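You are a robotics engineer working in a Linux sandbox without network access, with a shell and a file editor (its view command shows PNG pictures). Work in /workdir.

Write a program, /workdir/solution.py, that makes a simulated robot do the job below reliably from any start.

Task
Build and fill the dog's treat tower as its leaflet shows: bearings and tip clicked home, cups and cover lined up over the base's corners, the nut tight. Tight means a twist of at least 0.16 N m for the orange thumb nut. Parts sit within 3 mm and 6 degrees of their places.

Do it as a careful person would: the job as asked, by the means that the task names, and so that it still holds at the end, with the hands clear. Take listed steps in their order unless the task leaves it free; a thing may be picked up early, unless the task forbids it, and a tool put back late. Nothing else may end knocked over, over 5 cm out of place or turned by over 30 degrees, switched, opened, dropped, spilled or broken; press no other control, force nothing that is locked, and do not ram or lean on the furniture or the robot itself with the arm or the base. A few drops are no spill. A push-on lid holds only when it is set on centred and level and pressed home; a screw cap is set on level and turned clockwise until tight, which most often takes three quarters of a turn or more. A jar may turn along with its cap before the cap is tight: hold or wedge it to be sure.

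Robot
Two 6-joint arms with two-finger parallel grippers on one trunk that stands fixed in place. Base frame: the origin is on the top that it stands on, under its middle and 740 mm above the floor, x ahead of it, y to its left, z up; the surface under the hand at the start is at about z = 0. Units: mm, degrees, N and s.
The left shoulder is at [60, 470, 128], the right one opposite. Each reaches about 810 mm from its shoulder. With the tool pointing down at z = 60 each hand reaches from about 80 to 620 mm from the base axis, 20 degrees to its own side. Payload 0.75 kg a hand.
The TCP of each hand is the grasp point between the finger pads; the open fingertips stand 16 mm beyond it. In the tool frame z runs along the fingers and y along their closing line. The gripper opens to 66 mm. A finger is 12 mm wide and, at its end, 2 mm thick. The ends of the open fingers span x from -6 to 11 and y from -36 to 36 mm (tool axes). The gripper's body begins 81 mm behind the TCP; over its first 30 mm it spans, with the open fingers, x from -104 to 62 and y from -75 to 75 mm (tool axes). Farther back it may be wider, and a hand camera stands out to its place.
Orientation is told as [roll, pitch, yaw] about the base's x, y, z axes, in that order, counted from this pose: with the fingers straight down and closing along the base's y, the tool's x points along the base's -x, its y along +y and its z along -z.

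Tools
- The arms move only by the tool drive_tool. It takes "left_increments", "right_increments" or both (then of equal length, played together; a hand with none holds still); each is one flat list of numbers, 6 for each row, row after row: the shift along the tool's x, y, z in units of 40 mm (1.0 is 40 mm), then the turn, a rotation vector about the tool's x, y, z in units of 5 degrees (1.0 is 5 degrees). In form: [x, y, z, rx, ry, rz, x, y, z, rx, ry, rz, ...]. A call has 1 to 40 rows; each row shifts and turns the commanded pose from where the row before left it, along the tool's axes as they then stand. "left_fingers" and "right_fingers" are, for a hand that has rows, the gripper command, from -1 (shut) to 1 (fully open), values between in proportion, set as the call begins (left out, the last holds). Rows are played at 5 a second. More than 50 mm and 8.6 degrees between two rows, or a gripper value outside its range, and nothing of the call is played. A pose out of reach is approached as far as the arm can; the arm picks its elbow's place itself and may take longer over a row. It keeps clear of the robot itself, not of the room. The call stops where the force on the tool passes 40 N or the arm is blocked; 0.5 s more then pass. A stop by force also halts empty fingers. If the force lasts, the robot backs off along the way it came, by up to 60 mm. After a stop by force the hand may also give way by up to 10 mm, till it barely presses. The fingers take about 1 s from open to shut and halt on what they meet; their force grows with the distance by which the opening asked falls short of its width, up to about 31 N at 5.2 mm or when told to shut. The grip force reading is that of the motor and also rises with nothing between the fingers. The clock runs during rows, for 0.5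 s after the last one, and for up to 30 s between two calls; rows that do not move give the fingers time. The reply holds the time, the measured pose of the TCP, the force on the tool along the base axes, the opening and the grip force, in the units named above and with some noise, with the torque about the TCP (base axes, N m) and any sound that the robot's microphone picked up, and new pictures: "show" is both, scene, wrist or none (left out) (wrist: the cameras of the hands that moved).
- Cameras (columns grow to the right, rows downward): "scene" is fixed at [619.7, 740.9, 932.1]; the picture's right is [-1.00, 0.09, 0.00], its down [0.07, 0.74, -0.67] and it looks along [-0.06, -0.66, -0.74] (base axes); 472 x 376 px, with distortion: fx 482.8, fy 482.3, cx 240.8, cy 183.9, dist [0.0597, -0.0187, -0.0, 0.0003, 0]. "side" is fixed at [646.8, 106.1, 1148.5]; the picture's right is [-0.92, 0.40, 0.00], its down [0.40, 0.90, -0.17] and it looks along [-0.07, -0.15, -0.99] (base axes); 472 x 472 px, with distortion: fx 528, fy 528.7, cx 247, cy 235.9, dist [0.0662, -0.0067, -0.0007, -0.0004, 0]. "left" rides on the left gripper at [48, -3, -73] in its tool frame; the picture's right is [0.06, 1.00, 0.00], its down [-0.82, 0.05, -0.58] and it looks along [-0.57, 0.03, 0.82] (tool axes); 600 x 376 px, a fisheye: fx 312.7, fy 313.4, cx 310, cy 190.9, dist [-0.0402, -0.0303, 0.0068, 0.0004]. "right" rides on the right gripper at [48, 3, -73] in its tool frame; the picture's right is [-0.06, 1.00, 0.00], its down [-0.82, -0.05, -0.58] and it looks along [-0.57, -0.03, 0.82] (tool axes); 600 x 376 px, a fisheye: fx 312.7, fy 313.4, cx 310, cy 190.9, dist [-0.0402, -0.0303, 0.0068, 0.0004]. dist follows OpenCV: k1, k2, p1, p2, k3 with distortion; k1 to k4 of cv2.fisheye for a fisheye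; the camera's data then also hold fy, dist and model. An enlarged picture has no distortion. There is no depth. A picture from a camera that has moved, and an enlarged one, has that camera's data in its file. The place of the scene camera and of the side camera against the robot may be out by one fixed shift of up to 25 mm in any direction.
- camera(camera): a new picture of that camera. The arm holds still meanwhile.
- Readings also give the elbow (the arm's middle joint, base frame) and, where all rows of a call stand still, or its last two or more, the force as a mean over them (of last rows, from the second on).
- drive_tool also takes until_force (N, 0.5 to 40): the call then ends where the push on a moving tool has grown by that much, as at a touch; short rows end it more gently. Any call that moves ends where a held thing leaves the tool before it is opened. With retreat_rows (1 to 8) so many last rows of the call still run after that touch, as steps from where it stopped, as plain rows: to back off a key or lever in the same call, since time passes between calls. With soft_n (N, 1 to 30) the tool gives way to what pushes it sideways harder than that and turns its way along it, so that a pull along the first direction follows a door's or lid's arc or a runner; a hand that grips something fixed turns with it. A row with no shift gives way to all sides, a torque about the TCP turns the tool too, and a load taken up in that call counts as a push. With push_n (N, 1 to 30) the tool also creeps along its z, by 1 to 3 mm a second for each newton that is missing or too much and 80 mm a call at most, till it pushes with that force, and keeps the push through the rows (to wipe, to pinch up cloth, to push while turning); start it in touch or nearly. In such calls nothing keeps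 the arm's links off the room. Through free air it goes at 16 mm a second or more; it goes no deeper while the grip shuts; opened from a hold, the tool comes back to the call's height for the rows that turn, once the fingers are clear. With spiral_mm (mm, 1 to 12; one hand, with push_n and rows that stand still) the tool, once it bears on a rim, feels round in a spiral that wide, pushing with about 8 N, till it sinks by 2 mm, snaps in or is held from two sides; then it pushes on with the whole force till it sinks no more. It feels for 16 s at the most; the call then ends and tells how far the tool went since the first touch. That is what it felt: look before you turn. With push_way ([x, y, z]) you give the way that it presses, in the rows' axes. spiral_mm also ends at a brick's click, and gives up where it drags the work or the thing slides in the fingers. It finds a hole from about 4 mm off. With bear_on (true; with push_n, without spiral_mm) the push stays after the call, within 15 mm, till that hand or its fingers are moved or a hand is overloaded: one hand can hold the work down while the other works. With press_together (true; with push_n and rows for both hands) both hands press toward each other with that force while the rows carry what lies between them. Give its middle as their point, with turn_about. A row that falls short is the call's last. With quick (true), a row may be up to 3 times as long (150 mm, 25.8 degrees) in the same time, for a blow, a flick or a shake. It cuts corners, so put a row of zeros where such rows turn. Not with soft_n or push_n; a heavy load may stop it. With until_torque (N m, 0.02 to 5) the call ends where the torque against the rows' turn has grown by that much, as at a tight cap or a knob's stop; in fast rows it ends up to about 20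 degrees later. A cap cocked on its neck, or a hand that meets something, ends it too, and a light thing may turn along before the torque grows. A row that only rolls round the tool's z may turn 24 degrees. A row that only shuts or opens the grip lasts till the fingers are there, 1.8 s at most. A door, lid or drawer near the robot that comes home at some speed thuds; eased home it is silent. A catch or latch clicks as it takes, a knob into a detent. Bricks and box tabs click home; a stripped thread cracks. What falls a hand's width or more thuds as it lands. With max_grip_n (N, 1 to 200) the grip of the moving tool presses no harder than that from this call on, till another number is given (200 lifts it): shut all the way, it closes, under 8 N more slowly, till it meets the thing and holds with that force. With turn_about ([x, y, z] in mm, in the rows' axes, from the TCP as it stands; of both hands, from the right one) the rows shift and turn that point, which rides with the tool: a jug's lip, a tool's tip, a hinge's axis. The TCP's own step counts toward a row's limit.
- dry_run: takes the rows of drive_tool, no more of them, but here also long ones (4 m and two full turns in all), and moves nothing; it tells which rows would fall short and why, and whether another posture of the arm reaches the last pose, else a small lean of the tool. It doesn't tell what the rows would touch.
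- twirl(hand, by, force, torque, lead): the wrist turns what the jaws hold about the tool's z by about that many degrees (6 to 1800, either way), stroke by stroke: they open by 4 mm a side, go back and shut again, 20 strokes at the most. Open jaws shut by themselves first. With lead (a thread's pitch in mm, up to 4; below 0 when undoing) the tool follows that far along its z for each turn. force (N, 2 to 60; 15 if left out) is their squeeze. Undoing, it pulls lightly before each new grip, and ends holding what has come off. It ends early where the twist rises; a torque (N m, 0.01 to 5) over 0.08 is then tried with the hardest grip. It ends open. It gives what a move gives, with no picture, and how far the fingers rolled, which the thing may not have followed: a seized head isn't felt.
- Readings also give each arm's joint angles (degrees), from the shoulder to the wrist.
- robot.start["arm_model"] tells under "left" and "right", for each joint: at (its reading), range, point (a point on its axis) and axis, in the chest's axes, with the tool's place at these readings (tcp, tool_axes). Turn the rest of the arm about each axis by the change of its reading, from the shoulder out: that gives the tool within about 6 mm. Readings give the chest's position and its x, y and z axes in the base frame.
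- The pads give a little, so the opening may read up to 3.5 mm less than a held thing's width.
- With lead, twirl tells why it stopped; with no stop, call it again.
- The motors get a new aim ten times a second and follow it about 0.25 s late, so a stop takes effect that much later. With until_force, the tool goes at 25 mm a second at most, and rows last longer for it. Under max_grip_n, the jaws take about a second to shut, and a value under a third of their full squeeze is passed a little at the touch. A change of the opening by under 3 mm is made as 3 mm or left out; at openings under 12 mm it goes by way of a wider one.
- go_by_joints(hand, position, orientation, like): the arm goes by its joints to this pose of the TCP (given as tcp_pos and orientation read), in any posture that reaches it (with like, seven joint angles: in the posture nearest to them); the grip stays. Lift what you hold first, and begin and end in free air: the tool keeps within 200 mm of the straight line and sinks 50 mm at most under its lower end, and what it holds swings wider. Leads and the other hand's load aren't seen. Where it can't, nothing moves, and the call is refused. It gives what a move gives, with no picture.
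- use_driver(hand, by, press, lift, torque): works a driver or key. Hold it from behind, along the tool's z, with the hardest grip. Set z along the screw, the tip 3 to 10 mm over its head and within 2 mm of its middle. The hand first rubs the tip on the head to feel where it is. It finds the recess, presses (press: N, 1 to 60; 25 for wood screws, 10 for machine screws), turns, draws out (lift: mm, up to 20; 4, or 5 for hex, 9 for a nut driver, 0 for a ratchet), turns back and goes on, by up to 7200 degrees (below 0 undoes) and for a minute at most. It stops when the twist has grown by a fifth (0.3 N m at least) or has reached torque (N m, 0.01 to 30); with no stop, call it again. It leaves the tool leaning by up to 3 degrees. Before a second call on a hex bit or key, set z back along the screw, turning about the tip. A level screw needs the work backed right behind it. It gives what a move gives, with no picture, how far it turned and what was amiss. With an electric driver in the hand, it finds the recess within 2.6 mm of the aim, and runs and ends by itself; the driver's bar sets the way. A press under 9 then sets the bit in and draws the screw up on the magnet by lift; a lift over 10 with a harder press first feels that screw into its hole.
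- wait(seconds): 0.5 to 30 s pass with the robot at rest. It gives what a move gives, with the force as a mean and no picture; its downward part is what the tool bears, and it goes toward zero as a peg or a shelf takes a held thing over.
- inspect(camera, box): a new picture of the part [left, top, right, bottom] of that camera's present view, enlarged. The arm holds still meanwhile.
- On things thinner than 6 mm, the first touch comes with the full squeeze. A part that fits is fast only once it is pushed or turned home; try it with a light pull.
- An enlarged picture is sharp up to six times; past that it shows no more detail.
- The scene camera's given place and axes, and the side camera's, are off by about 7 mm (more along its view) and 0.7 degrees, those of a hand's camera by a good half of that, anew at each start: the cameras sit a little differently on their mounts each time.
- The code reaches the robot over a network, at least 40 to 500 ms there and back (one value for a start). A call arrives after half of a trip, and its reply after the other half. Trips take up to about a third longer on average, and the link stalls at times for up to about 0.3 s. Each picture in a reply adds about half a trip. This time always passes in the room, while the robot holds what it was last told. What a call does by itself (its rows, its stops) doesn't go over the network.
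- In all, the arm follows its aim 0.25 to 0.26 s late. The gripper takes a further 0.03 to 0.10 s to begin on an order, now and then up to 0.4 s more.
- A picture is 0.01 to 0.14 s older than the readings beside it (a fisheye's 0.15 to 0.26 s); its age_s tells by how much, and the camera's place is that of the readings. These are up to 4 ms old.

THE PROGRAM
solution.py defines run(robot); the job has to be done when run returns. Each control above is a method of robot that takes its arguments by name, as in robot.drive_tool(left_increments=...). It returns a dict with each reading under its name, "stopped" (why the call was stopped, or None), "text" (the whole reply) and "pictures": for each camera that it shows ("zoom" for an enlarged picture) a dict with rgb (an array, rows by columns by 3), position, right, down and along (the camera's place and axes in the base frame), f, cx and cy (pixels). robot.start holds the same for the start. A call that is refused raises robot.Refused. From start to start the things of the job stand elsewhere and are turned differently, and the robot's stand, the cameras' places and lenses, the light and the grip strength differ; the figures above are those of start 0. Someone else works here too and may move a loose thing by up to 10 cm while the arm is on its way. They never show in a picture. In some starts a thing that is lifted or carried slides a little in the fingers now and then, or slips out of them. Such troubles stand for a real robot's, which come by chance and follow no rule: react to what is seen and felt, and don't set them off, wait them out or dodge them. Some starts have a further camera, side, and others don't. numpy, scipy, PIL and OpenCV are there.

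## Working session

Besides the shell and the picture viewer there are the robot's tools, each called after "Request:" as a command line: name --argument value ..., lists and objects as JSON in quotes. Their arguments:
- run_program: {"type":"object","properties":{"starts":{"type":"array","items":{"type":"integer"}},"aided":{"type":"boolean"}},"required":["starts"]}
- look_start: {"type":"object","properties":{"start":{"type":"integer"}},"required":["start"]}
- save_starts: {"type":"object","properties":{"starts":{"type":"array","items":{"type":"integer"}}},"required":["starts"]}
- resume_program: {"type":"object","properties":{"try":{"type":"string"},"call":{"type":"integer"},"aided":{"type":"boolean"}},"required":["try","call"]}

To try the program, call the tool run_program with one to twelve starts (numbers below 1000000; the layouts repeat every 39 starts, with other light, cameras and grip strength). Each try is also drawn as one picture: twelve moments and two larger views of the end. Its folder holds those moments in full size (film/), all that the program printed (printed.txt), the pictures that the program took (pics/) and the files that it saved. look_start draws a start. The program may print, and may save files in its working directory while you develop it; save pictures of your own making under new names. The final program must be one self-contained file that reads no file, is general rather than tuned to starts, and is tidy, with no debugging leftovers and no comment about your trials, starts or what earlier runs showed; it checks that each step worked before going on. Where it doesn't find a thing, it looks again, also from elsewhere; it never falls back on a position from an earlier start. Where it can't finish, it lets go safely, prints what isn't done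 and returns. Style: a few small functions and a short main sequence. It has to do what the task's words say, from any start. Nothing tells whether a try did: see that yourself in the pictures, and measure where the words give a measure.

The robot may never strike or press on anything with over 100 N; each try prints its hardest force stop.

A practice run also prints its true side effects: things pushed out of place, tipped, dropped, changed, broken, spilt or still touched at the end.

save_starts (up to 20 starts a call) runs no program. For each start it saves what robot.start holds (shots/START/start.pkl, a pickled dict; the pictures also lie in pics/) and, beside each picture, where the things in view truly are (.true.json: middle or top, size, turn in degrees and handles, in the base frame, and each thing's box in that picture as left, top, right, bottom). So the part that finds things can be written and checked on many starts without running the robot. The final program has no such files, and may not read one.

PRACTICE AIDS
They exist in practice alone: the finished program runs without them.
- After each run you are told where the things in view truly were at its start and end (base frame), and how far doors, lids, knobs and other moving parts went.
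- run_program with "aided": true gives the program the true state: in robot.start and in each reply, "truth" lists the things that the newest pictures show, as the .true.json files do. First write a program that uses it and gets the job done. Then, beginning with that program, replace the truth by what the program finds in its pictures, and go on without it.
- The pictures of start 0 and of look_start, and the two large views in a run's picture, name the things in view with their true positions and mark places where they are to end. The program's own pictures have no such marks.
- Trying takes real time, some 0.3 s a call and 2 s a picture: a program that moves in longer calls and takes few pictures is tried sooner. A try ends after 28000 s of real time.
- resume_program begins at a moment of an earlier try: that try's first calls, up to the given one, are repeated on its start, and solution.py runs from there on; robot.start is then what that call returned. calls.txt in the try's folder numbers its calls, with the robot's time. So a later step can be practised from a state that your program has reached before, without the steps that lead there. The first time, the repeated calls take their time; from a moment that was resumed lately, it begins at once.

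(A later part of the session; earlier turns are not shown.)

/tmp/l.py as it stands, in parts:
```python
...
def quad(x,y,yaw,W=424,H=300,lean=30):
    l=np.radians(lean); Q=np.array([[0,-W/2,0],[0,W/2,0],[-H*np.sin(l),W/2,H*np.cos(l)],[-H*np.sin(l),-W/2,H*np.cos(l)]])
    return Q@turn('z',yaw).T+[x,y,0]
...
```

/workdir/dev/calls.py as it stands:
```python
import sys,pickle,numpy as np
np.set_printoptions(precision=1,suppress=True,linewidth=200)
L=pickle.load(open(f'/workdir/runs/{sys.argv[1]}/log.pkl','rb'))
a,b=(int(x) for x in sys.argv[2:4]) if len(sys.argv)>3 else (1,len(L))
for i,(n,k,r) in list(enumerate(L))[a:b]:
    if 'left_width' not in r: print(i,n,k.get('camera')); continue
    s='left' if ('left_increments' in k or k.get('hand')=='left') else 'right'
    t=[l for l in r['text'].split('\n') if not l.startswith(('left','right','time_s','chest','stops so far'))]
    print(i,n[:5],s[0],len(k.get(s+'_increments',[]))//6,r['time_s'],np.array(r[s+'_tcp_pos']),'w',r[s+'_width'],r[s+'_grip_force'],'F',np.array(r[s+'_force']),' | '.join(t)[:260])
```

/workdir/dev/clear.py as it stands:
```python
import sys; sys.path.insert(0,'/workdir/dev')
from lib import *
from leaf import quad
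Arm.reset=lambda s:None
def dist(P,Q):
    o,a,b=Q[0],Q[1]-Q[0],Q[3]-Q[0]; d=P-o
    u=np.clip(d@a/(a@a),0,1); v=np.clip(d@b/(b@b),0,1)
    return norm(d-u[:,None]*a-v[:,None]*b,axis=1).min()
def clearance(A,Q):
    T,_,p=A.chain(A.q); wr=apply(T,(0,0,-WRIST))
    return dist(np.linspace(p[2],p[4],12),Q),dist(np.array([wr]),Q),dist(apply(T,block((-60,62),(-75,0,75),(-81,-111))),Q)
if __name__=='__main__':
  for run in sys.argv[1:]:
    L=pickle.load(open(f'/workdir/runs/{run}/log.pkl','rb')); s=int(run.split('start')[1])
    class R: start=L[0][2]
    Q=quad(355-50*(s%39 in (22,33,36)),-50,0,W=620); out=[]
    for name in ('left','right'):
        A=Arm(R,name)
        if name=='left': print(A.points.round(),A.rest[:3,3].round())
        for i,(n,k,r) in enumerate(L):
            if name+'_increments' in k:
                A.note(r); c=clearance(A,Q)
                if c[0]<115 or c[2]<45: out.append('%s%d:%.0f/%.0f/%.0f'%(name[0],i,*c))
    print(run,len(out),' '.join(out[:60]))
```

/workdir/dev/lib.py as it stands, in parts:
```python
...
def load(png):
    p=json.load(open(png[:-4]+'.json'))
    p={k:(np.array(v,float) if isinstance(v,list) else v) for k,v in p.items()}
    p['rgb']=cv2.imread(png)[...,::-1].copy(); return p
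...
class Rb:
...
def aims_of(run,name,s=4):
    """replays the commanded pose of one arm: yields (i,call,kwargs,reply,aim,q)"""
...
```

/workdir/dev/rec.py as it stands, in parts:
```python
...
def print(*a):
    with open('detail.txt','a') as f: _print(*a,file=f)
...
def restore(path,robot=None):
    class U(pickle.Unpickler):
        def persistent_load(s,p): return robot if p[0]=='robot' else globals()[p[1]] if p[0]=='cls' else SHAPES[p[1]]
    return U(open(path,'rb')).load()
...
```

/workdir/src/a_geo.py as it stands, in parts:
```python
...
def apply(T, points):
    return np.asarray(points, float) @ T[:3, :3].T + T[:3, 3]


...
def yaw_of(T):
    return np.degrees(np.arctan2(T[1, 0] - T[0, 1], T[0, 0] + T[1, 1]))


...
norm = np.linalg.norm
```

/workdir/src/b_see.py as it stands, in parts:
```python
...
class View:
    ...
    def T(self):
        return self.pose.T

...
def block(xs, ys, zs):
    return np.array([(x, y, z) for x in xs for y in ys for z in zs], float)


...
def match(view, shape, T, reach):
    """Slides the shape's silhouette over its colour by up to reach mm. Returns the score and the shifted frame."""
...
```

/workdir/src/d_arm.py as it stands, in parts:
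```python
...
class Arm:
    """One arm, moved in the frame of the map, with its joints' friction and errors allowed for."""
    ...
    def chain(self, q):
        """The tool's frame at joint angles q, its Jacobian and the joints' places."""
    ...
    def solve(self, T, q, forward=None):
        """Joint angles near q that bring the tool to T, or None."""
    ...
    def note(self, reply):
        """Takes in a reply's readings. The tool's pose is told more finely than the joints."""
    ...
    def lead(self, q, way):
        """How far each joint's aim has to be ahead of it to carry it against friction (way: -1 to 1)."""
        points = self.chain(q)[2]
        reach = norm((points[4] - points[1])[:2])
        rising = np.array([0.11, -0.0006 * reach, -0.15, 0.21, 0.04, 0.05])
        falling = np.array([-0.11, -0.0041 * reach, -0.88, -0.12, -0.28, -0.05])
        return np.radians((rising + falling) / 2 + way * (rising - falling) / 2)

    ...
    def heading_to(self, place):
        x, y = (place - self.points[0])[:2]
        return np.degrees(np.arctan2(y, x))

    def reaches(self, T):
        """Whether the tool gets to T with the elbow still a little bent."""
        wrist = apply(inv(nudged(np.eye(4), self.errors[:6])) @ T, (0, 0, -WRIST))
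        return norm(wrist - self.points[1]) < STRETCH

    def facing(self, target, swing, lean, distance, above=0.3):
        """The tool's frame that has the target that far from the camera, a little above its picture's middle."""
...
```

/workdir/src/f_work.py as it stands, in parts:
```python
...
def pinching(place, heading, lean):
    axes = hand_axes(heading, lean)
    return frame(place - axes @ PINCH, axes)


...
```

```bash
cd /workdir && cat > dev/clear2.py <<'E'
import sys; sys.path.insert(0,'/workdir/dev')
from clear import *
LF=pickle.load(open('/workdir/dev/leaflets.pkl','rb'))
def phases(run):
    return sorted((int(l.split()[-1]),l.split()[1]) for l in open(f'/workdir/runs/{run}/detail.txt') if l.startswith('# '))
for run in sys.argv[1:]:
    L=pickle.load(open(f'/workdir/runs/{run}/log.pkl','rb')); s=int(run.split('start')[1]); sh=s%39 in (22,33,36)
    class R: start=L[0][2]
    QS={k:quad(*p) for k,p in LF.items() if (k in (22,33,36))==sh}; P=phases(run); best={}
    for name in ('left','right'):
        A=Arm(R,name)
        for i,(n,k,r) in enumerate(L):
            if name+'_increments' in k:
                A.note(r); ph=next((p for c,p in P if i<=c),'end'); T,_,p=A.chain(A.q)
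                F=np.linspace(p[2],p[4],12); Hd=apply(T,block((-60,62),(-75,0,75),(-81,-111)))
                for kk,Q in QS.items():
                    for w,pts in (('arm',F),('hand',Hd)):
                        d=dist(pts,Q); e=best.setdefault((name,ph,w),{}); e[kk]=min(e.get(kk,(999,0)),(round(d),i))
    for key,e in best.items():
        o=sorted(e.items(),key=lambda t:t[1])[:4]
        if o[0][1][0]<(75 if key[2]=='arm' else 35): print(run[4:],*key,' '.join('s%d:%d@%d'%(k,*v) for k,v in o))
E
python3 dev/clear2.py 036_start3 036_start22
```

```text
start3 left finding_the_parts arm s4:50@13 s31:50@13 s18:51@13 s28:51@13
start3 left finding_the_parts hand s4:12@13 s31:12@13 s28:13@13 s34:16@13
start3 left teal_bearing arm s31:69@127 s30:79@127 s4:102@127 s25:105@127
start3 left teal_bearing hand s31:18@102 s30:42@102 s11:62@102 s21:63@102
start3 left liver_treats arm s31:54@160 s30:66@160 s4:83@200 s18:87@201
start3 left liver_treats hand s4:17@201 s31:17@201 s28:18@201 s34:19@201
start3 left yellow_bearing arm s31:73@286 s30:83@286 s4:106@286 s25:108@286
start3 left spinach_treats arm s31:59@320 s30:71@320 s4:89@360 s18:94@360
start3 left spinach_treats hand s4:27@360 s31:27@360 s28:29@360 s19:30@360
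start3 left oat_treats arm s31:58@511 s30:70@511 s4:92@551 s18:96@551
start3 left nut arm s31:44@776 s30:48@724 s4:59@752 s18:63@788
start3 right finding_the_parts arm s4:51@24 s28:52@24 s31:52@24 s19:55@24
start3 right finding_the_parts hand s4:19@24 s31:19@24 s28:20@24 s19:21@24
start3 right teal_tier arm s3:52@87 s4:52@88 s28:53@88 s0:54@88
start3 right teal_tier hand s4:28@88 s31:29@87 s28:30@87 s34:31@88
start3 right yellow_tier arm s3:59@248 s4:59@248 s0:60@248 s28:60@248
start3 right yellow_tier hand s34:1@217 s2:2@217 s19:3@217 s28:6@217
start3 right spinach_treats arm s3:57@376 s4:58@376 s28:59@376 s0:60@376
start3 right pink_tier arm s0:59@432 s3:59@432 s4:59@433 s28:60@432
start3 right cover arm s0:61@568 s14:64@568 s28:65@568 s3:69@568
start3 right cover hand s11:0@568 s19:1@568 s4:1@570 s34:2@568
start22 left finding_the_parts hand s36:31@13 s22:41@13 s33:73@13
start22 right finding_the_parts arm s36:65@24 s22:75@24 s33:109@24
start22 right finding_the_parts hand s36:31@24 s22:43@24 s33:66@24
start22 right cover hand s22:2@572 s36:11@574 s33:48@572
```

```bash
cd /workdir
cat > dev/stats.py <<'E'
import sys,glob,re,numpy as np
np.set_printoptions(precision=1,suppress=True,linewidth=170)
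for d in sorted(glob.glob(f'/workdir/runs/{sys.argv[1]}_start*')):
    out=[]; ph=''; 
    for l in open(d+'/detail.txt'):
        if l.startswith('# '): ph=l.split()[1]
        m=re.match(r'd(\d+) align (\w+) \[(.*?)\] \[(.*?)\] at \[(.*?)\]',l)
        if m:
            sc,g,at=(np.array(m[i].split(),float) for i in (3,4,5))
            if np.abs(g[:3]).max()>3.3 or np.abs(g[3:]).max()>6.5 or sc.max()<0.3: out.append('d%s %s %s %s h%.0f'%(m[1],m[2],sc,g,at[2]))
        if l.startswith('BIND'): out.append('BIND after %s %s'%(ph,l[9:].split(' w')[0]))
    print(d[14:],'\n   '.join(out))
E
python3 dev/stats.py 036
```

```text
036_start10 d024 yellow [0.3 0.3] [ 0.4  0.2  1.7 -1.6 -1.7  0.6] h35
   d038 yellow [0.2 0.2] [ 0.2  0.4  1.1 -1.8 -1.5 -2.3] h34
   d039 yellow [0.3 0.2] [ 0.5  0.1  1.2 -1.3 -1.6 -0.1] h34
036_start2 BIND after finding_the_parts [1.17 1.21 7.57]
   d004 teal [0.2 0.2] [-2.3 -0.3 -1.8  1.8  2.7 -0.1] h79
   d007 teal [0.8 0.8] [-0.1  0.4 -3.5 -0.1  0.1 -0.1] h12
   d010 bearing [0.2 0.4] [-1.5  1.2  0.8 15.8 14.9  0. ] h109
   d021 teal [0.8 0.8] [-0.1  0.3 -3.5 -0.1  0.2  0.1] h11
   d040 yellow [0.3 0.3] [ 0.1 -0.2 -0.3 -0.1  0.2 -0.2] h33
   BIND after spinach_treats [0.69 1.86 8.87]
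   d044 pink [0.2 0.2] [-0.1 -1.3  2.2 -0.7 -2.1 -0.4] h84
036_start22 BIND after finding_the_parts [0.83 1.27 7.75]
   d006 teal [0.8 0.6] [-0.3 -0.3  5.4  2.2 -5.2 -0.8] h85
   BIND after liver_treats [0.02 0.96 6.86]
   d027 yellow [0.7 0.6] [ 0.2  0.2  4.9  3.  -5.  -0.1] h84
   BIND after spinach_treats [0.44 0.25 7.24]
   d047 pink [0.7 0.6] [ 0.5  0.7  5.2  3.  -5.1 -0.1] h85
036_start24 d019 teal [0.8 0.8] [-0.1  0.3 -3.4 -0.   0.  -0.1] h12
   d027 bearing [1.  0.3] [-0.6  1.1 -0.1  9.5  8.5 -0. ] h105
036_start3 d005 teal [0.8 0.8] [-0.   0.3 -3.3  0.1 -0.1 -0.4] h12
   d019 teal [0.7 0.7] [ 0.   0.2 -3.5 -0.   0.  -0.2] h12
   d021 yellow [0.6 0.5] [-1.1  1.9 -3.5 -1.8  1.9  2.9] h117
   BIND after spinach_treats [0.85 0.9  6.76]
   d043 pink [0.1 0.2] [-2.3  0.3 -1.8  1.4  2.3  0.3] h78
   d059 oat [0.7 0.4] [-1.6  3.6  1.5  1.7  2.9  0. ] h83
036_start30 
036_start4 d002 teal [0.7 0.5] [ 0.4  0.  -3.6 -2.4  3.2  0.8] h121
   d005 teal [0.8 0.9] [ 0.1  0.1 -3.5  0.1  0.  -0.1] h11
   d019 teal [0.8 0.8] [ 0.1  0.2 -3.3  0.1 -0.1 -0.1] h12
   BIND after liver_treats [ 1.85 -0.79  9.53]
   d023 yellow [0.5 0.5] [-1.7  1.4  4.1  2.3 -5.   2.7] h85
   BIND after spinach_treats [0.38 1.31 9.09]
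   d044 pink [0.6 0.5] [ 0.1 -0.7  4.4  1.9 -4.6 -0.8] h85
036_start5 d007 teal [0.8 0.8] [ 0.   0.2 -3.8 -0.1  0.  -0.2] h11
   d021 teal [0.7 0.8] [ 0.1  0.3 -3.5 -0.2  0.1 -0.1] h12
036_start6 BIND after finding_the_parts [0.77 0.43 5.3 ]
   d004 teal [0.1 0.2] [-0.3  3.1 -0.5  2.4 -0.1  2.6] h105
   BIND after finding_the_parts [ 0.56  0.98 11.56]
   d006 teal [0.8 0.5] [ 0.2 -0.3  4.8  2.7 -5.4 -0.9] h88
   BIND after liver_treats [0.44 1.4  8.31]
   d026 yellow [0.1 0.2] [-2.  -0.4 -1.3  0.8  2.4  0.3] h80
036_start7 d005 teal [0.8 0.8] [ 0.2  0.3 -3.3  0.1 -0.1 -0.1] h12
   d019 teal [0.7 0.7] [ 0.1  0.1 -3.6  0.  -0.  -0. ] h11
   d042 pink [0.1 0. ] [ 0.1  0.1 -2.9  0.5 -0.1  3.1] h108
036_start8 d005 teal [0.8 0.9] [-0.1 -0.1 -3.5 -0.1  0.1  0.1] h11
   d019 teal [0.8 0.8] [-0.1  0.2 -3.6 -0.1  0.1  0.1] h11
   d027 bearing [1.  0.3] [-1.2  1.8 -4.   7.6  6.3 -0. ] h105
036_start9 BIND after finding_the_parts [ 2.08  2.02 10.92]
   d004 teal [0.1 0.1] [-2.6  4.8  2.4  2.9 -1.1  5.9] h101
   d010 bearing [1.  0.3] [-1.7  1.3 -2.9 10.4  9.4 -0. ] h105
   d057 oat [0.7 0.5] [-1.8  3.9  2.2  0.6  3.2  0. ] h84
```

```bash
cd /workdir && cat > /tmp/s3.py <<'E'
import sys,glob; sys.path.insert(0,'/workdir/dev')
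from lib import *
for s,st in ((5,'teal_tier'),(22,'teal_tier'),(7,'pink_tier')):
    B=restore(f'/workdir/runs/036_start{s}/state_{st}.pkl'); print(s,B.right.source[:3,3]-B.base.T[:3,3]+[505,-10,0],yaw_of(B.right.source))
E
python3 /tmp/s3.py; awk '/^# spinach_treats/{f=1} f{print; n++} n>10{exit}' runs/036_start7/detail.txt | cut -c1-170; python3 dev/calls.py 036_start7 373 390 | cut -c1-150
```

```text
5 [ 621.71 -118.      1.01] 1.4489630566607303
22 [ 615.14 -128.69    1.19] 1.0829668996853314
7 [ 544.78 -278.05    0.44] -5.6471942420940096
# spinach_treats call 370
d039 sight pink 0.07 [11.95 19.74 -0.51  0.    0.   -9.63]
found {'at': array([ 529.56, -367.04,    9.  ]), 'score': 0.4750360182935418}
d041 sight pink 0.72 [-0.25  0.22  0.35  0.    0.   -0.12]
STOP call 384 stopped in row 7 (right hand): the held thing left the tool; the commanded pose is now the measured one
SLIP {'kind': 'pink', 'at': array([  33.98, -199.71,   29.89])}
guess pink [-49.74 318.28 110.65   0.     0.    55.8 ]
d042 align pink [0.05 0.  ] [ 0.07  0.07 -2.88  0.45 -0.13  3.11] at [  0.07   0.07 108.12] cams [-0.2  0.2 -0.4] [-0.   0.2 -0.6]
found {'at': array([ 519.7 , -316.92,    9.  ]), 'score': 0.5889114454004444}
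d044 sight pink 0.65 [-0.35  0.34  0.44  0.    0.   -0.05]
d045 align pink [0.68 0.51] [ 0.65 -0.22 -0.5   0.1   0.03 -0.19] at [ -1.14   1.45 120.53] cams [ 0.3  0.1 -1.5] [ 0.4 -0.3 -1. ]
373 go_by r 0 553.6 [ 569.2 -320.1   68.9] w 55.7 0.0 F [-1.6 -0.6 -0.9] 
374 inspect right
375 drive r 14 557.5 [ 558.7 -325.6  175.3] w 55.7 0.1 F [5.5 1.2 2.7] 
376 camera right
377 drive r 2 559.1 [ 558.6 -325.6  175.2] w 55.7 0.1 F [4.1 1.2 0.7] 
378 drive r 13 562.4 [ 506.1 -330.6   69.6] w 55.7 0.0 F [ 0.2 -0.3  1.8] 
379 go_by r 0 563.3 [ 505.9 -330.4   69.5] w 55.7 0.0 F [-1.2 -0.2 -1.1] 
380 inspect right
381 drive r 11 566.6 [ 505.7 -331.8   28.3] w 55.7 0.1 F [-0.3 -0.3  1.5] 
382 drive r 8 569.1 [ 505.9 -332.    28.3] w 40.6 32.7 F [-0.6 -0.5 -0.7] 
383 drive r 6 571.0 [ 506.1 -331.9   55.8] w 40.6 32.6 F [ 0.1 -1.  -2.7] 
384 drive r 23 573.4 [ 492.2 -216.9   56.3] w 0.0 25.0 F [-0.1 -0.1  0.2] stopped in row 7 (right hand): the held thing left the tool; the commanded p
385 go_by l 0 574.3 [467.8 155.6 201.7] w 65.9 0.1 F [-2.1  0.9 -1.8] 
386 go_by r 0 575.2 [ 492.1 -216.9   56.3] w 0.0 25.1 F [ 0.9 -0.1 -0.2] 
387 drive r 14 578.8 [ 437.6 -170.9  205.4] w 0.0 24.6 F [-3.9 -1.5 -2.5] 
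388 drive r 5 580.5 [ 437.8 -170.8  205.3] w 65.9 0.0 F [0.8 0.8 0.4] 
389 drive l 1 581.3 [468.  155.6 202.6] w 65.9 0.2 F [-0.3  1.4 -0.2] 
```

```bash
cd /workdir && cat > /tmp/c.py <<'E'
import sys; sys.path.insert(0,'/workdir/dev')
from clear import *
LF=pickle.load(open('/workdir/dev/leaflets.pkl','rb')); QS=[quad(*p) for k,p in LF.items() if k not in (22,33,36)]
def cl(A,T):
    q=A.q
    for G in (A.facing(np.array([505,-10,15.]),0,22,270),T): q=A.solve(G,q)
    if q is None: return 'none'
    T,_,p=A.chain(q); F=np.linspace(p[2],p[4],12); H=apply(T,np.vstack([block((-15,15),(-75,75),(-81,-111)),block((62,),(-25,25),(-70,-111))]))
    return '%3.0f/%3.0f%s q5=%.0f'%(min(dist(F,Q) for Q in QS),min(dist(H,Q) for Q in QS),'' if A.reaches(T) else ' FAR',np.degrees(q[4]))
L,R=Arm(Rb(3),'left'),Arm(Rb(3),'right'); b=np.array([505,-10,15.])
for A in (L,R):
    for sw,ln,d in ((42,38,225),(42,25,225),(30,30,225),(35,22,240),(42,20,240),(25,30,225),(0,32,220),(0,22,270)):
        T=A.facing(b,sw*A.side,ln,d); print(A.name,sw,ln,d,cl(A,T),'lean %.0f'%(np.degrees(np.arccos(-T[2,2]))),T[:3,3])
for sw in (40,30,20,0,-40,-50):
    print('nut',sw,[cl(L,pinching(np.array([505,-10,98.]),L.heading_to(b)+sw,ln)) for ln in (43,38,33)])
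for h in (30,38,45): print('tier',h,[cl(R,pinching(np.array([457,-10,24.]),h,ln)) for ln in (30,25,20)],'pick',[cl(R,pinching(np.array([419,-315,12.]),h,ln)) for ln in (30,25,20)],'cover',[cl(R,pinching(np.array([412,-170,15.]),h,ln)) for ln in (28,20)])
for h in (-60,-48): print('cup',h,[cl(L,pinching(np.array([529,-52,41.]),h,ln)) for ln in (43,47)])
E
python3 /tmp/c.py
```

```text
left 42 38 225  49/ 23 q5=61 lean 38 [400.8   -2.21 113.52]
left 42 25 225  52/ 76 q5=76 lean 25 [425.54  -4.46 134.5 ]
left 30 30 225  79/ 59 q5=58 lean 30 [418.77  14.93 127.1 ]
left 35 22 240  66/ 85 q5=77 lean 22 [423.56   5.6  150.01]
left 42 20 240  37/ 89 q5=85 lean 21 [424.63  -4.65 151.43]
left 25 30 225  84/ 61 q5=54 lean 30 [421.27  22.35 127.1 ]
left 0 32 220 102/ 86 q5=41 lean 32 [442.83  54.8  120.68]
left 0 22 270 122/115 q5=65 lean 22 [433.75  63.22 173.02]
right 42 38 225  52/ 23 q5=59 lean 38 [401.4  -15.64 113.26]
right 42 25 225  67/ 76 q5=73 lean 25 [426.11 -13.94 134.08]
right 30 30 225  84/ 58 q5=56 lean 30 [418.96 -33.02 126.74]
right 35 22 240  80/ 85 q5=74 lean 22 [423.9  -23.87 149.56]
right 42 20 240  54/ 94 q5=83 lean 20 [427.55 -13.56 152.34]
right 25 30 225  88/ 61 q5=53 lean 30 [421.29 -40.43 126.74]
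right 0 32 220 100/ 83 q5=39 lean 32 [442.05 -73.03 120.35]
right 0 22 270 122/113 q5=63 lean 22 [432.75 -81.33 172.56]
nut 40 [' 36/102 q5=59', ' 25/113 q5=65', ' 19/123 FAR q5=73']
nut 30 [' 53/103 q5=49', ' 48/113 q5=56', ' 34/123 q5=64']
nut 20 [' 66/107 q5=41', ' 60/116 q5=49', ' 51/126 q5=57']
nut 0 [' 82/123 q5=33', ' 78/131 q5=42', ' 70/137 q5=52']
nut -40 [' 97/150 q5=59', ' 88/153 q5=65', ' 76/156 FAR q5=73']
nut -50 [' 93/161 q5=71', ' 81/163 FAR q5=77', 'none']
tier 30 [' 54/ 52 q5=42', ' 50/ 60 q5=50', ' 41/ 67 q5=59'] pick [' 91/ 22 q5=14', ' 96/ 30 q5=22', '103/ 37 q5=29'] cover [' 63/ 11 q5=24', ' 77/ 23 q5=36']
tier 38 [' 58/ 56 q5=39', ' 55/ 63 q5=48', ' 44/ 70 q5=57'] pick [' 99/ 29 q5=18', '103/ 34 q5=24', '108/ 40 q5=30'] cover [' 68/ 14 q5=23', ' 80/ 25 q5=35']
tier 45 [' 61/ 60 q5=38', ' 57/ 66 q5=47', ' 46/ 73 q5=56'] pick ['107/ 29 q5=22', '109/ 36 q5=26', '112/ 42 q5=32'] cover [' 74/ 18 q5=23', ' 83/ 29 q5=35']
cup -60 [' 57/123 q5=37', ' 62/119 q5=30']
cup -48 [' 47/116 q5=34', ' 51/110 q5=26']
```

```bash
cd /workdir && python3 - <<'E'
import glob,re,numpy as np
np.set_printoptions(precision=1,suppress=True,linewidth=170)
R=[[],[],[]];G=[[],[],[]]
for d in sorted(glob.glob('runs/036_start*')):
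    k=0
    for l in open(d+'/detail.txt'):
        m=re.match(r'd\d+ align (liver|spinach|oat) \[(.*?)\] \[(.*?)\]',l)
        if m: G[k%3].append(np.array((m[2]+' '+m[3]).split(),float))
        m=re.match(r'release off \[(.*?)\]',l)
        if m: R[k%3].append(np.array(m[1].split(),float)); k+=1
for r,g in zip(R,G): r=np.array(r); g=np.array(g); print(len(r),'off',r.mean(0),r.std(0),r.min(0),r.max(0),'\n   align',g.mean(0),g.std(0))
E
grep -h "^down" runs/036_start*/detail.txt | cut -c1-60 | head -20;  grep -h "^down" runs/036_start*/detail.txt | wc -l
```

```text
31 off [-0.3  0.4 -1.8] [0.8 0.5 2.5] [-2.9 -0.8 -5.2] [0.9 1.6 9.6] 
   align [ 0.4  0.5  0.3  0.2  0.7 -1.2  3.2  0. ] [0.1 0.  0.8 1.1 0.7 1.4 2.  0. ]
31 off [-0.2 -0.1 -0.8] [0.6 0.6 0.7] [-1.4 -1.1 -2.9] [0.6 1.2 0.2] 
   align [ 0.8  0.4 -0.1  0.1  0.9  0.6  1.1  0. ] [0.1 0.1 0.6 0.9 0.8 0.9 0.6 0. ]
31 off [ 0.1  0.  -0.5] [0.7 0.6 0.8] [-1.3 -1.  -2.6] [1.4 1.4 0.7] 
   align [0.8 0.4 0.1 0.7 0.7 0.6 1.7 0. ] [0.1 0.1 1.  1.4 0.8 1.2 1.  0. ]
down off [1.82 2.1  1.18] w 36.6 F [ 0.5 -0.8  1.9] 
down off [2.36 0.38 1.03] w 35.7 F [0.5 0.6 1.8] 
down off [-0.38  1.88 -1.68] w 36.0 F [-1.6  1.   0.4] 
down off [ 2.71 -0.07  0.06] w 36.0 F [0.8 0.  1.7] 
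down off [1.95 1.56 0.92] w 55.8 F [0.5 0.7 2.2] 
down off [-0.42  1.16 -2.56] w 42.9 F [0.3 0.1 2.1] 
down off [ 2.5  -1.03  1.84] w 35.4 F [0.9 0.3 2.2] 
down off [2.11 0.1  1.58] w 36.0 F [0.9 0.4 1.7] 
8
```

```bash
cd /workdir && grep -H -B2 -A1 -E "^release off \[.* (9\.[0-9]+|-[45]\.[0-9]+) *\]" runs/036_start*/detail.txt | cut -c10-200 | grep -v "^--" | head -30
```

```text
start2/detail.txt-d031 sight spinach 0.54 [ 0.29 -1.3   0.93  0.    0.    0.  ]
start2/detail.txt-d032 align spinach [0.35 0.46] [ 0.75 -0.08  1.62  1.18 -0.06 -0.  ] at [ 27.32 -41.15  63.3 ] cams [-0.   0.2  0.4] [-0.2  0.2 -0.8]
start2/detail.txt:release off [-2.94  0.21 -5.12] w 21.3 F [-3.4  3.9  1.2] 
start2/detail.txt-d033 cup spinach [0.45 1.  ]

start2/detail.txt-d052 sight oat 0.40 [-0.77 -2.25  1.75  0.    0.    0.  ]
start2/detail.txt-d053 align oat [0.28 0.55] [-0.69  1.38  1.88 -2.07  3.78 -0.  ] at [ 24.1  -39.6   82.18] cams [ 0.1  0.1 -0. ] [-0.8  0.6 -1.1]
start2/detail.txt:release off [-0.77  0.08 -4.23] w 21.3 F [ 1.8 -1.   3.7] 
start2/detail.txt-d054 cup oat [1. 1.]

start22/detail.txt-d054 sight oat 0.59 [-1.91  1.84  3.08  0.    0.    0.  ]
start22/detail.txt-d055 align oat [0.48 0.49] [ 0.27 -1.05  0.37 -5.87  0.47 -0.  ] at [ 24.06 -42.67  81.04] cams [-0.2  0.3 -1.1] [ 0.7  0.8 -0. ]
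start22/detail.txt:release off [ 0.61 -0.8   9.6 ] w 21.4 F [ 3.5 -3.8  0.4] 
start22/detail.txt-d056 cup oat [0.73 1.  ]

start5/detail.txt-d012 sight liver 0.56 [ 3.52 -3.68  0.89  0.    0.    0.  ]
start5/detail.txt-d013 align liver [0.29 0.47] [ 1.71 -1.03  0.87 -1.22  1.23  0.  ] at [ 25.77 -42.06  46.5 ] cams [ 1.2 -0.   0.2] [ 0.3 -0.3 -1.4]
start5/detail.txt:release off [-0.27  1.33 -5.25] w 21.8 F [-5.6  4.4  0.9] 
start5/detail.txt-d014 cup liver [0.   0.96]

start6/detail.txt-d034 sight spinach 0.49 [-1.08  0.65  3.04  0.    0.    0.  ]
start6/detail.txt-d035 align spinach [0.35 0.55] [-0.02  0.68  0.04 -1.47  4.55  0.  ] at [ 22.52 -40.7   58.69] cams [-0.3  1.   0. ] [-0.6  0.9 -1. ]
start6/detail.txt:release off [-1.67  0.69 -4.51] w 21.3 F [-3.9  5.5  0.8] 
start6/detail.txt-d036 cup spinach [0.73 1.  ]

start9/detail.txt-d012 sight liver 0.55 [-3.56  3.14  1.67  0.    0.    0.  ]
start9/detail.txt-d013 align liver [0.35 0.46] [ 0.87 -0.8   1.27 -0.64  2.29  0.  ] at [ 24.5  -39.41  45.56] cams [ 0.8 -1.1  0.3] [-0.7  0.7 -0.7]
start9/detail.txt:release off [-0.75  1.55 -4.45] w 21.6 F [-0.8  1.1  0.6] 
start9/detail.txt-d014 cup liver [0. 1.]
```

```bash
cd /workdir && cat > /tmp/r.py <<'E'
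import sys; sys.path.insert(0,'/workdir/dev')
from lib import *
Arm.reset=lambda s:None
P=[]
for s in (2,3,5,6,7,9):
    prev=None
    for i,n,k,r,aim,q,A in aims_of(f'036_start{s}','left',s):
        if aim is None or n!='drive_tool' or 'left_fingers' in k: prev=None; last=q; continue
        d=q-last; last=q; way=np.clip(d/np.radians(0.06),-1,1); res=aim-q-A.lead(q,way); J=A.chain(q)[1]
        dz=(J@d)[2]
        if -16<dz<-7 and norm((J@d)[:2])<4 and abs(A.force[2])<5:
            if prev is not None: P.append(np.r_[(J@prev)[:3],(J@res)[:3],np.degrees(prev),np.degrees(res)])
            prev=res
        else: prev=None
P=np.array(P); print(len(P))
for j in range(3): print('xyz'[j],P[:,3+j].mean().round(2),P[:,3+j].std().round(2),'diff',(P[:,3+j]-P[:,j]).std().round(2))
for j in range(6): print(j,P[:,12+j].mean().round(3),P[:,12+j].std().round(3),'diff',(P[:,12+j]-P[:,6+j]).std().round(3))
E
python3 /tmp/r.py
```

```text
55
x -0.0 0.58 diff 0.7
y 0.05 0.6 diff 0.59
z 0.31 0.89 diff 1.11
0 0.008 0.102 diff 0.098
1 -0.054 0.124 diff 0.155
2 0.061 0.223 diff 0.228
3 0.063 0.79 diff 0.386
4 -0.062 0.251 diff 0.209
5 -0.106 0.813 diff 0.377
```

```bash
cd /workdir && cat > /tmp/r.py <<'E'
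import sys; sys.path.insert(0,'/workdir/dev')
from lib import *
Arm.reset=lambda s:None
for s in (2,5,6,9,3):
    H=[]
    for i,n,k,r,aim,q,A in aims_of(f'036_start{s}','left',s):
        H.append((i,n,k,aim,q))
        if 'left_fingers' in k and 24<A.width<29 and len(H)>3 and A.chain(q)[0][1,3]<-25:
            (i1,_,_,a1,q1),(i0,_,_,a0,q0)=H[-2],H[-3]
            d=q1-q0; print(s,i1,'moved',np.degrees(d)[[1,2,4]],'aim-q',np.degrees(a1-q1)[[1,2,4]],'lead-',np.degrees(A.lead(q1,-np.ones(6)))[[1,2,4]],'lead+',np.degrees(A.lead(q1,np.ones(6)))[[1,2,4]],'Jz',np.radians(A.chain(q1)[1][2,[1,2,4]]),'q',np.degrees(q1[[1,2,4]]).round())
E
python3 /tmp/r.py
```

```text
2 164 moved [-1.6   6.34 -8.39] aim-q [-0.4  -0.18 -0.37] lead- [-2.27 -0.88 -0.28] lead+ [-0.33 -0.15  0.04] Jz [-12.14  -7.55  -2.38] q [48. 57. 30.]
2 323 moved [-0.33  4.98 -4.76] aim-q [-0.48 -0.58 -0.39] lead- [-2.29 -0.88 -0.28] lead+ [-0.34 -0.15  0.04] Jz [-12.13  -7.5   -2.17] q [49. 53. 36.]
2 491 moved [-0.24  4.13 -5.58] aim-q [-0.5  -0.57  0.1 ] lead- [-2.29 -0.88 -0.28] lead+ [-0.33 -0.15  0.04] Jz [-12.16  -7.6   -2.34] q [48. 52. 37.]
5 166 moved [ 0.09  2.77 -2.72] aim-q [-0.8   0.02 -0.65] lead- [-2.34 -0.88 -0.28] lead+ [-0.34 -0.15  0.04] Jz [-12.09  -7.28  -2.  ] q [53. 46. 44.]
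5 328 moved [-0.25  3.4  -3.22] aim-q [-0.35 -0.82  0.25] lead- [-2.34 -0.88 -0.28] lead+ [-0.34 -0.15  0.04] Jz [-12.1   -7.32  -2.05] q [52. 45. 45.]
5 517 moved [-0.19  4.58 -5.49] aim-q [-0.46 -0.12 -0.33] lead- [-2.32 -0.88 -0.28] lead+ [-0.34 -0.15  0.04] Jz [-12.12  -7.45  -2.19] q [50. 47. 44.]
6 180 moved [-1.87  7.72 -9.94] aim-q [-0.35 -0.39 -0.1 ] lead- [-2.33 -0.88 -0.28] lead+ [-0.34 -0.15  0.04] Jz [-12.22  -7.44  -2.29] q [52. 50. 36.]
6 349 moved [-1.76  7.06 -7.9 ] aim-q [-0.45 -0.58 -0.26] lead- [-2.34 -0.88 -0.28] lead+ [-0.34 -0.15  0.04] Jz [-12.19  -7.4   -2.21] q [52. 47. 41.]
6 521 moved [-1.22  8.21 -8.96] aim-q [-0.47 -0.17 -0.17] lead- [-2.33 -0.88 -0.28] lead+ [-0.34 -0.15  0.04] Jz [-12.22  -7.49  -2.25] q [51. 45. 43.]
9 172 moved [-0.69  4.68 -5.54] aim-q [-0.28 -1.01  0.26] lead- [-2.33 -0.88 -0.28] lead+ [-0.34 -0.15  0.04] Jz [-12.13  -7.35  -2.1 ] q [52. 49. 40.]
9 332 moved [-0.44  4.21 -5.69] aim-q [-0.47 -0.27 -0.13] lead- [-2.32 -0.88 -0.28] lead+ [-0.34 -0.15  0.04] Jz [-12.13  -7.4   -2.17] q [51. 49. 41.]
9 488 moved [ 3.38 -2.75  1.29] aim-q [-0.68  0.39 -0.69] lead- [-2.37 -0.88 -0.28] lead+ [-0.35 -0.15  0.04] Jz [-12.18  -7.33  -2.06] q [54. 37. 52.]
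3 160 moved [-1.41  6.77 -9.35] aim-q [-0.38 -0.25 -0.04] lead- [-2.26 -0.88 -0.28] lead+ [-0.33 -0.15  0.04] Jz [-12.21  -7.63  -2.52] q [48. 57. 28.]
3 320 moved [-0.78  5.79 -7.76] aim-q [-0.4  -0.65  0.35] lead- [-2.27 -0.88 -0.28] lead+ [-0.33 -0.15  0.04] Jz [-12.21  -7.63  -2.41] q [48. 55. 30.]
3 511 moved [-0.59  4.72 -6.3 ] aim-q [-0.39 -0.08 -0.41] lead- [-2.28 -0.88 -0.28] lead+ [-0.33 -0.15  0.04] Jz [-12.23  -7.69  -2.46] q [47. 52. 35.]
```

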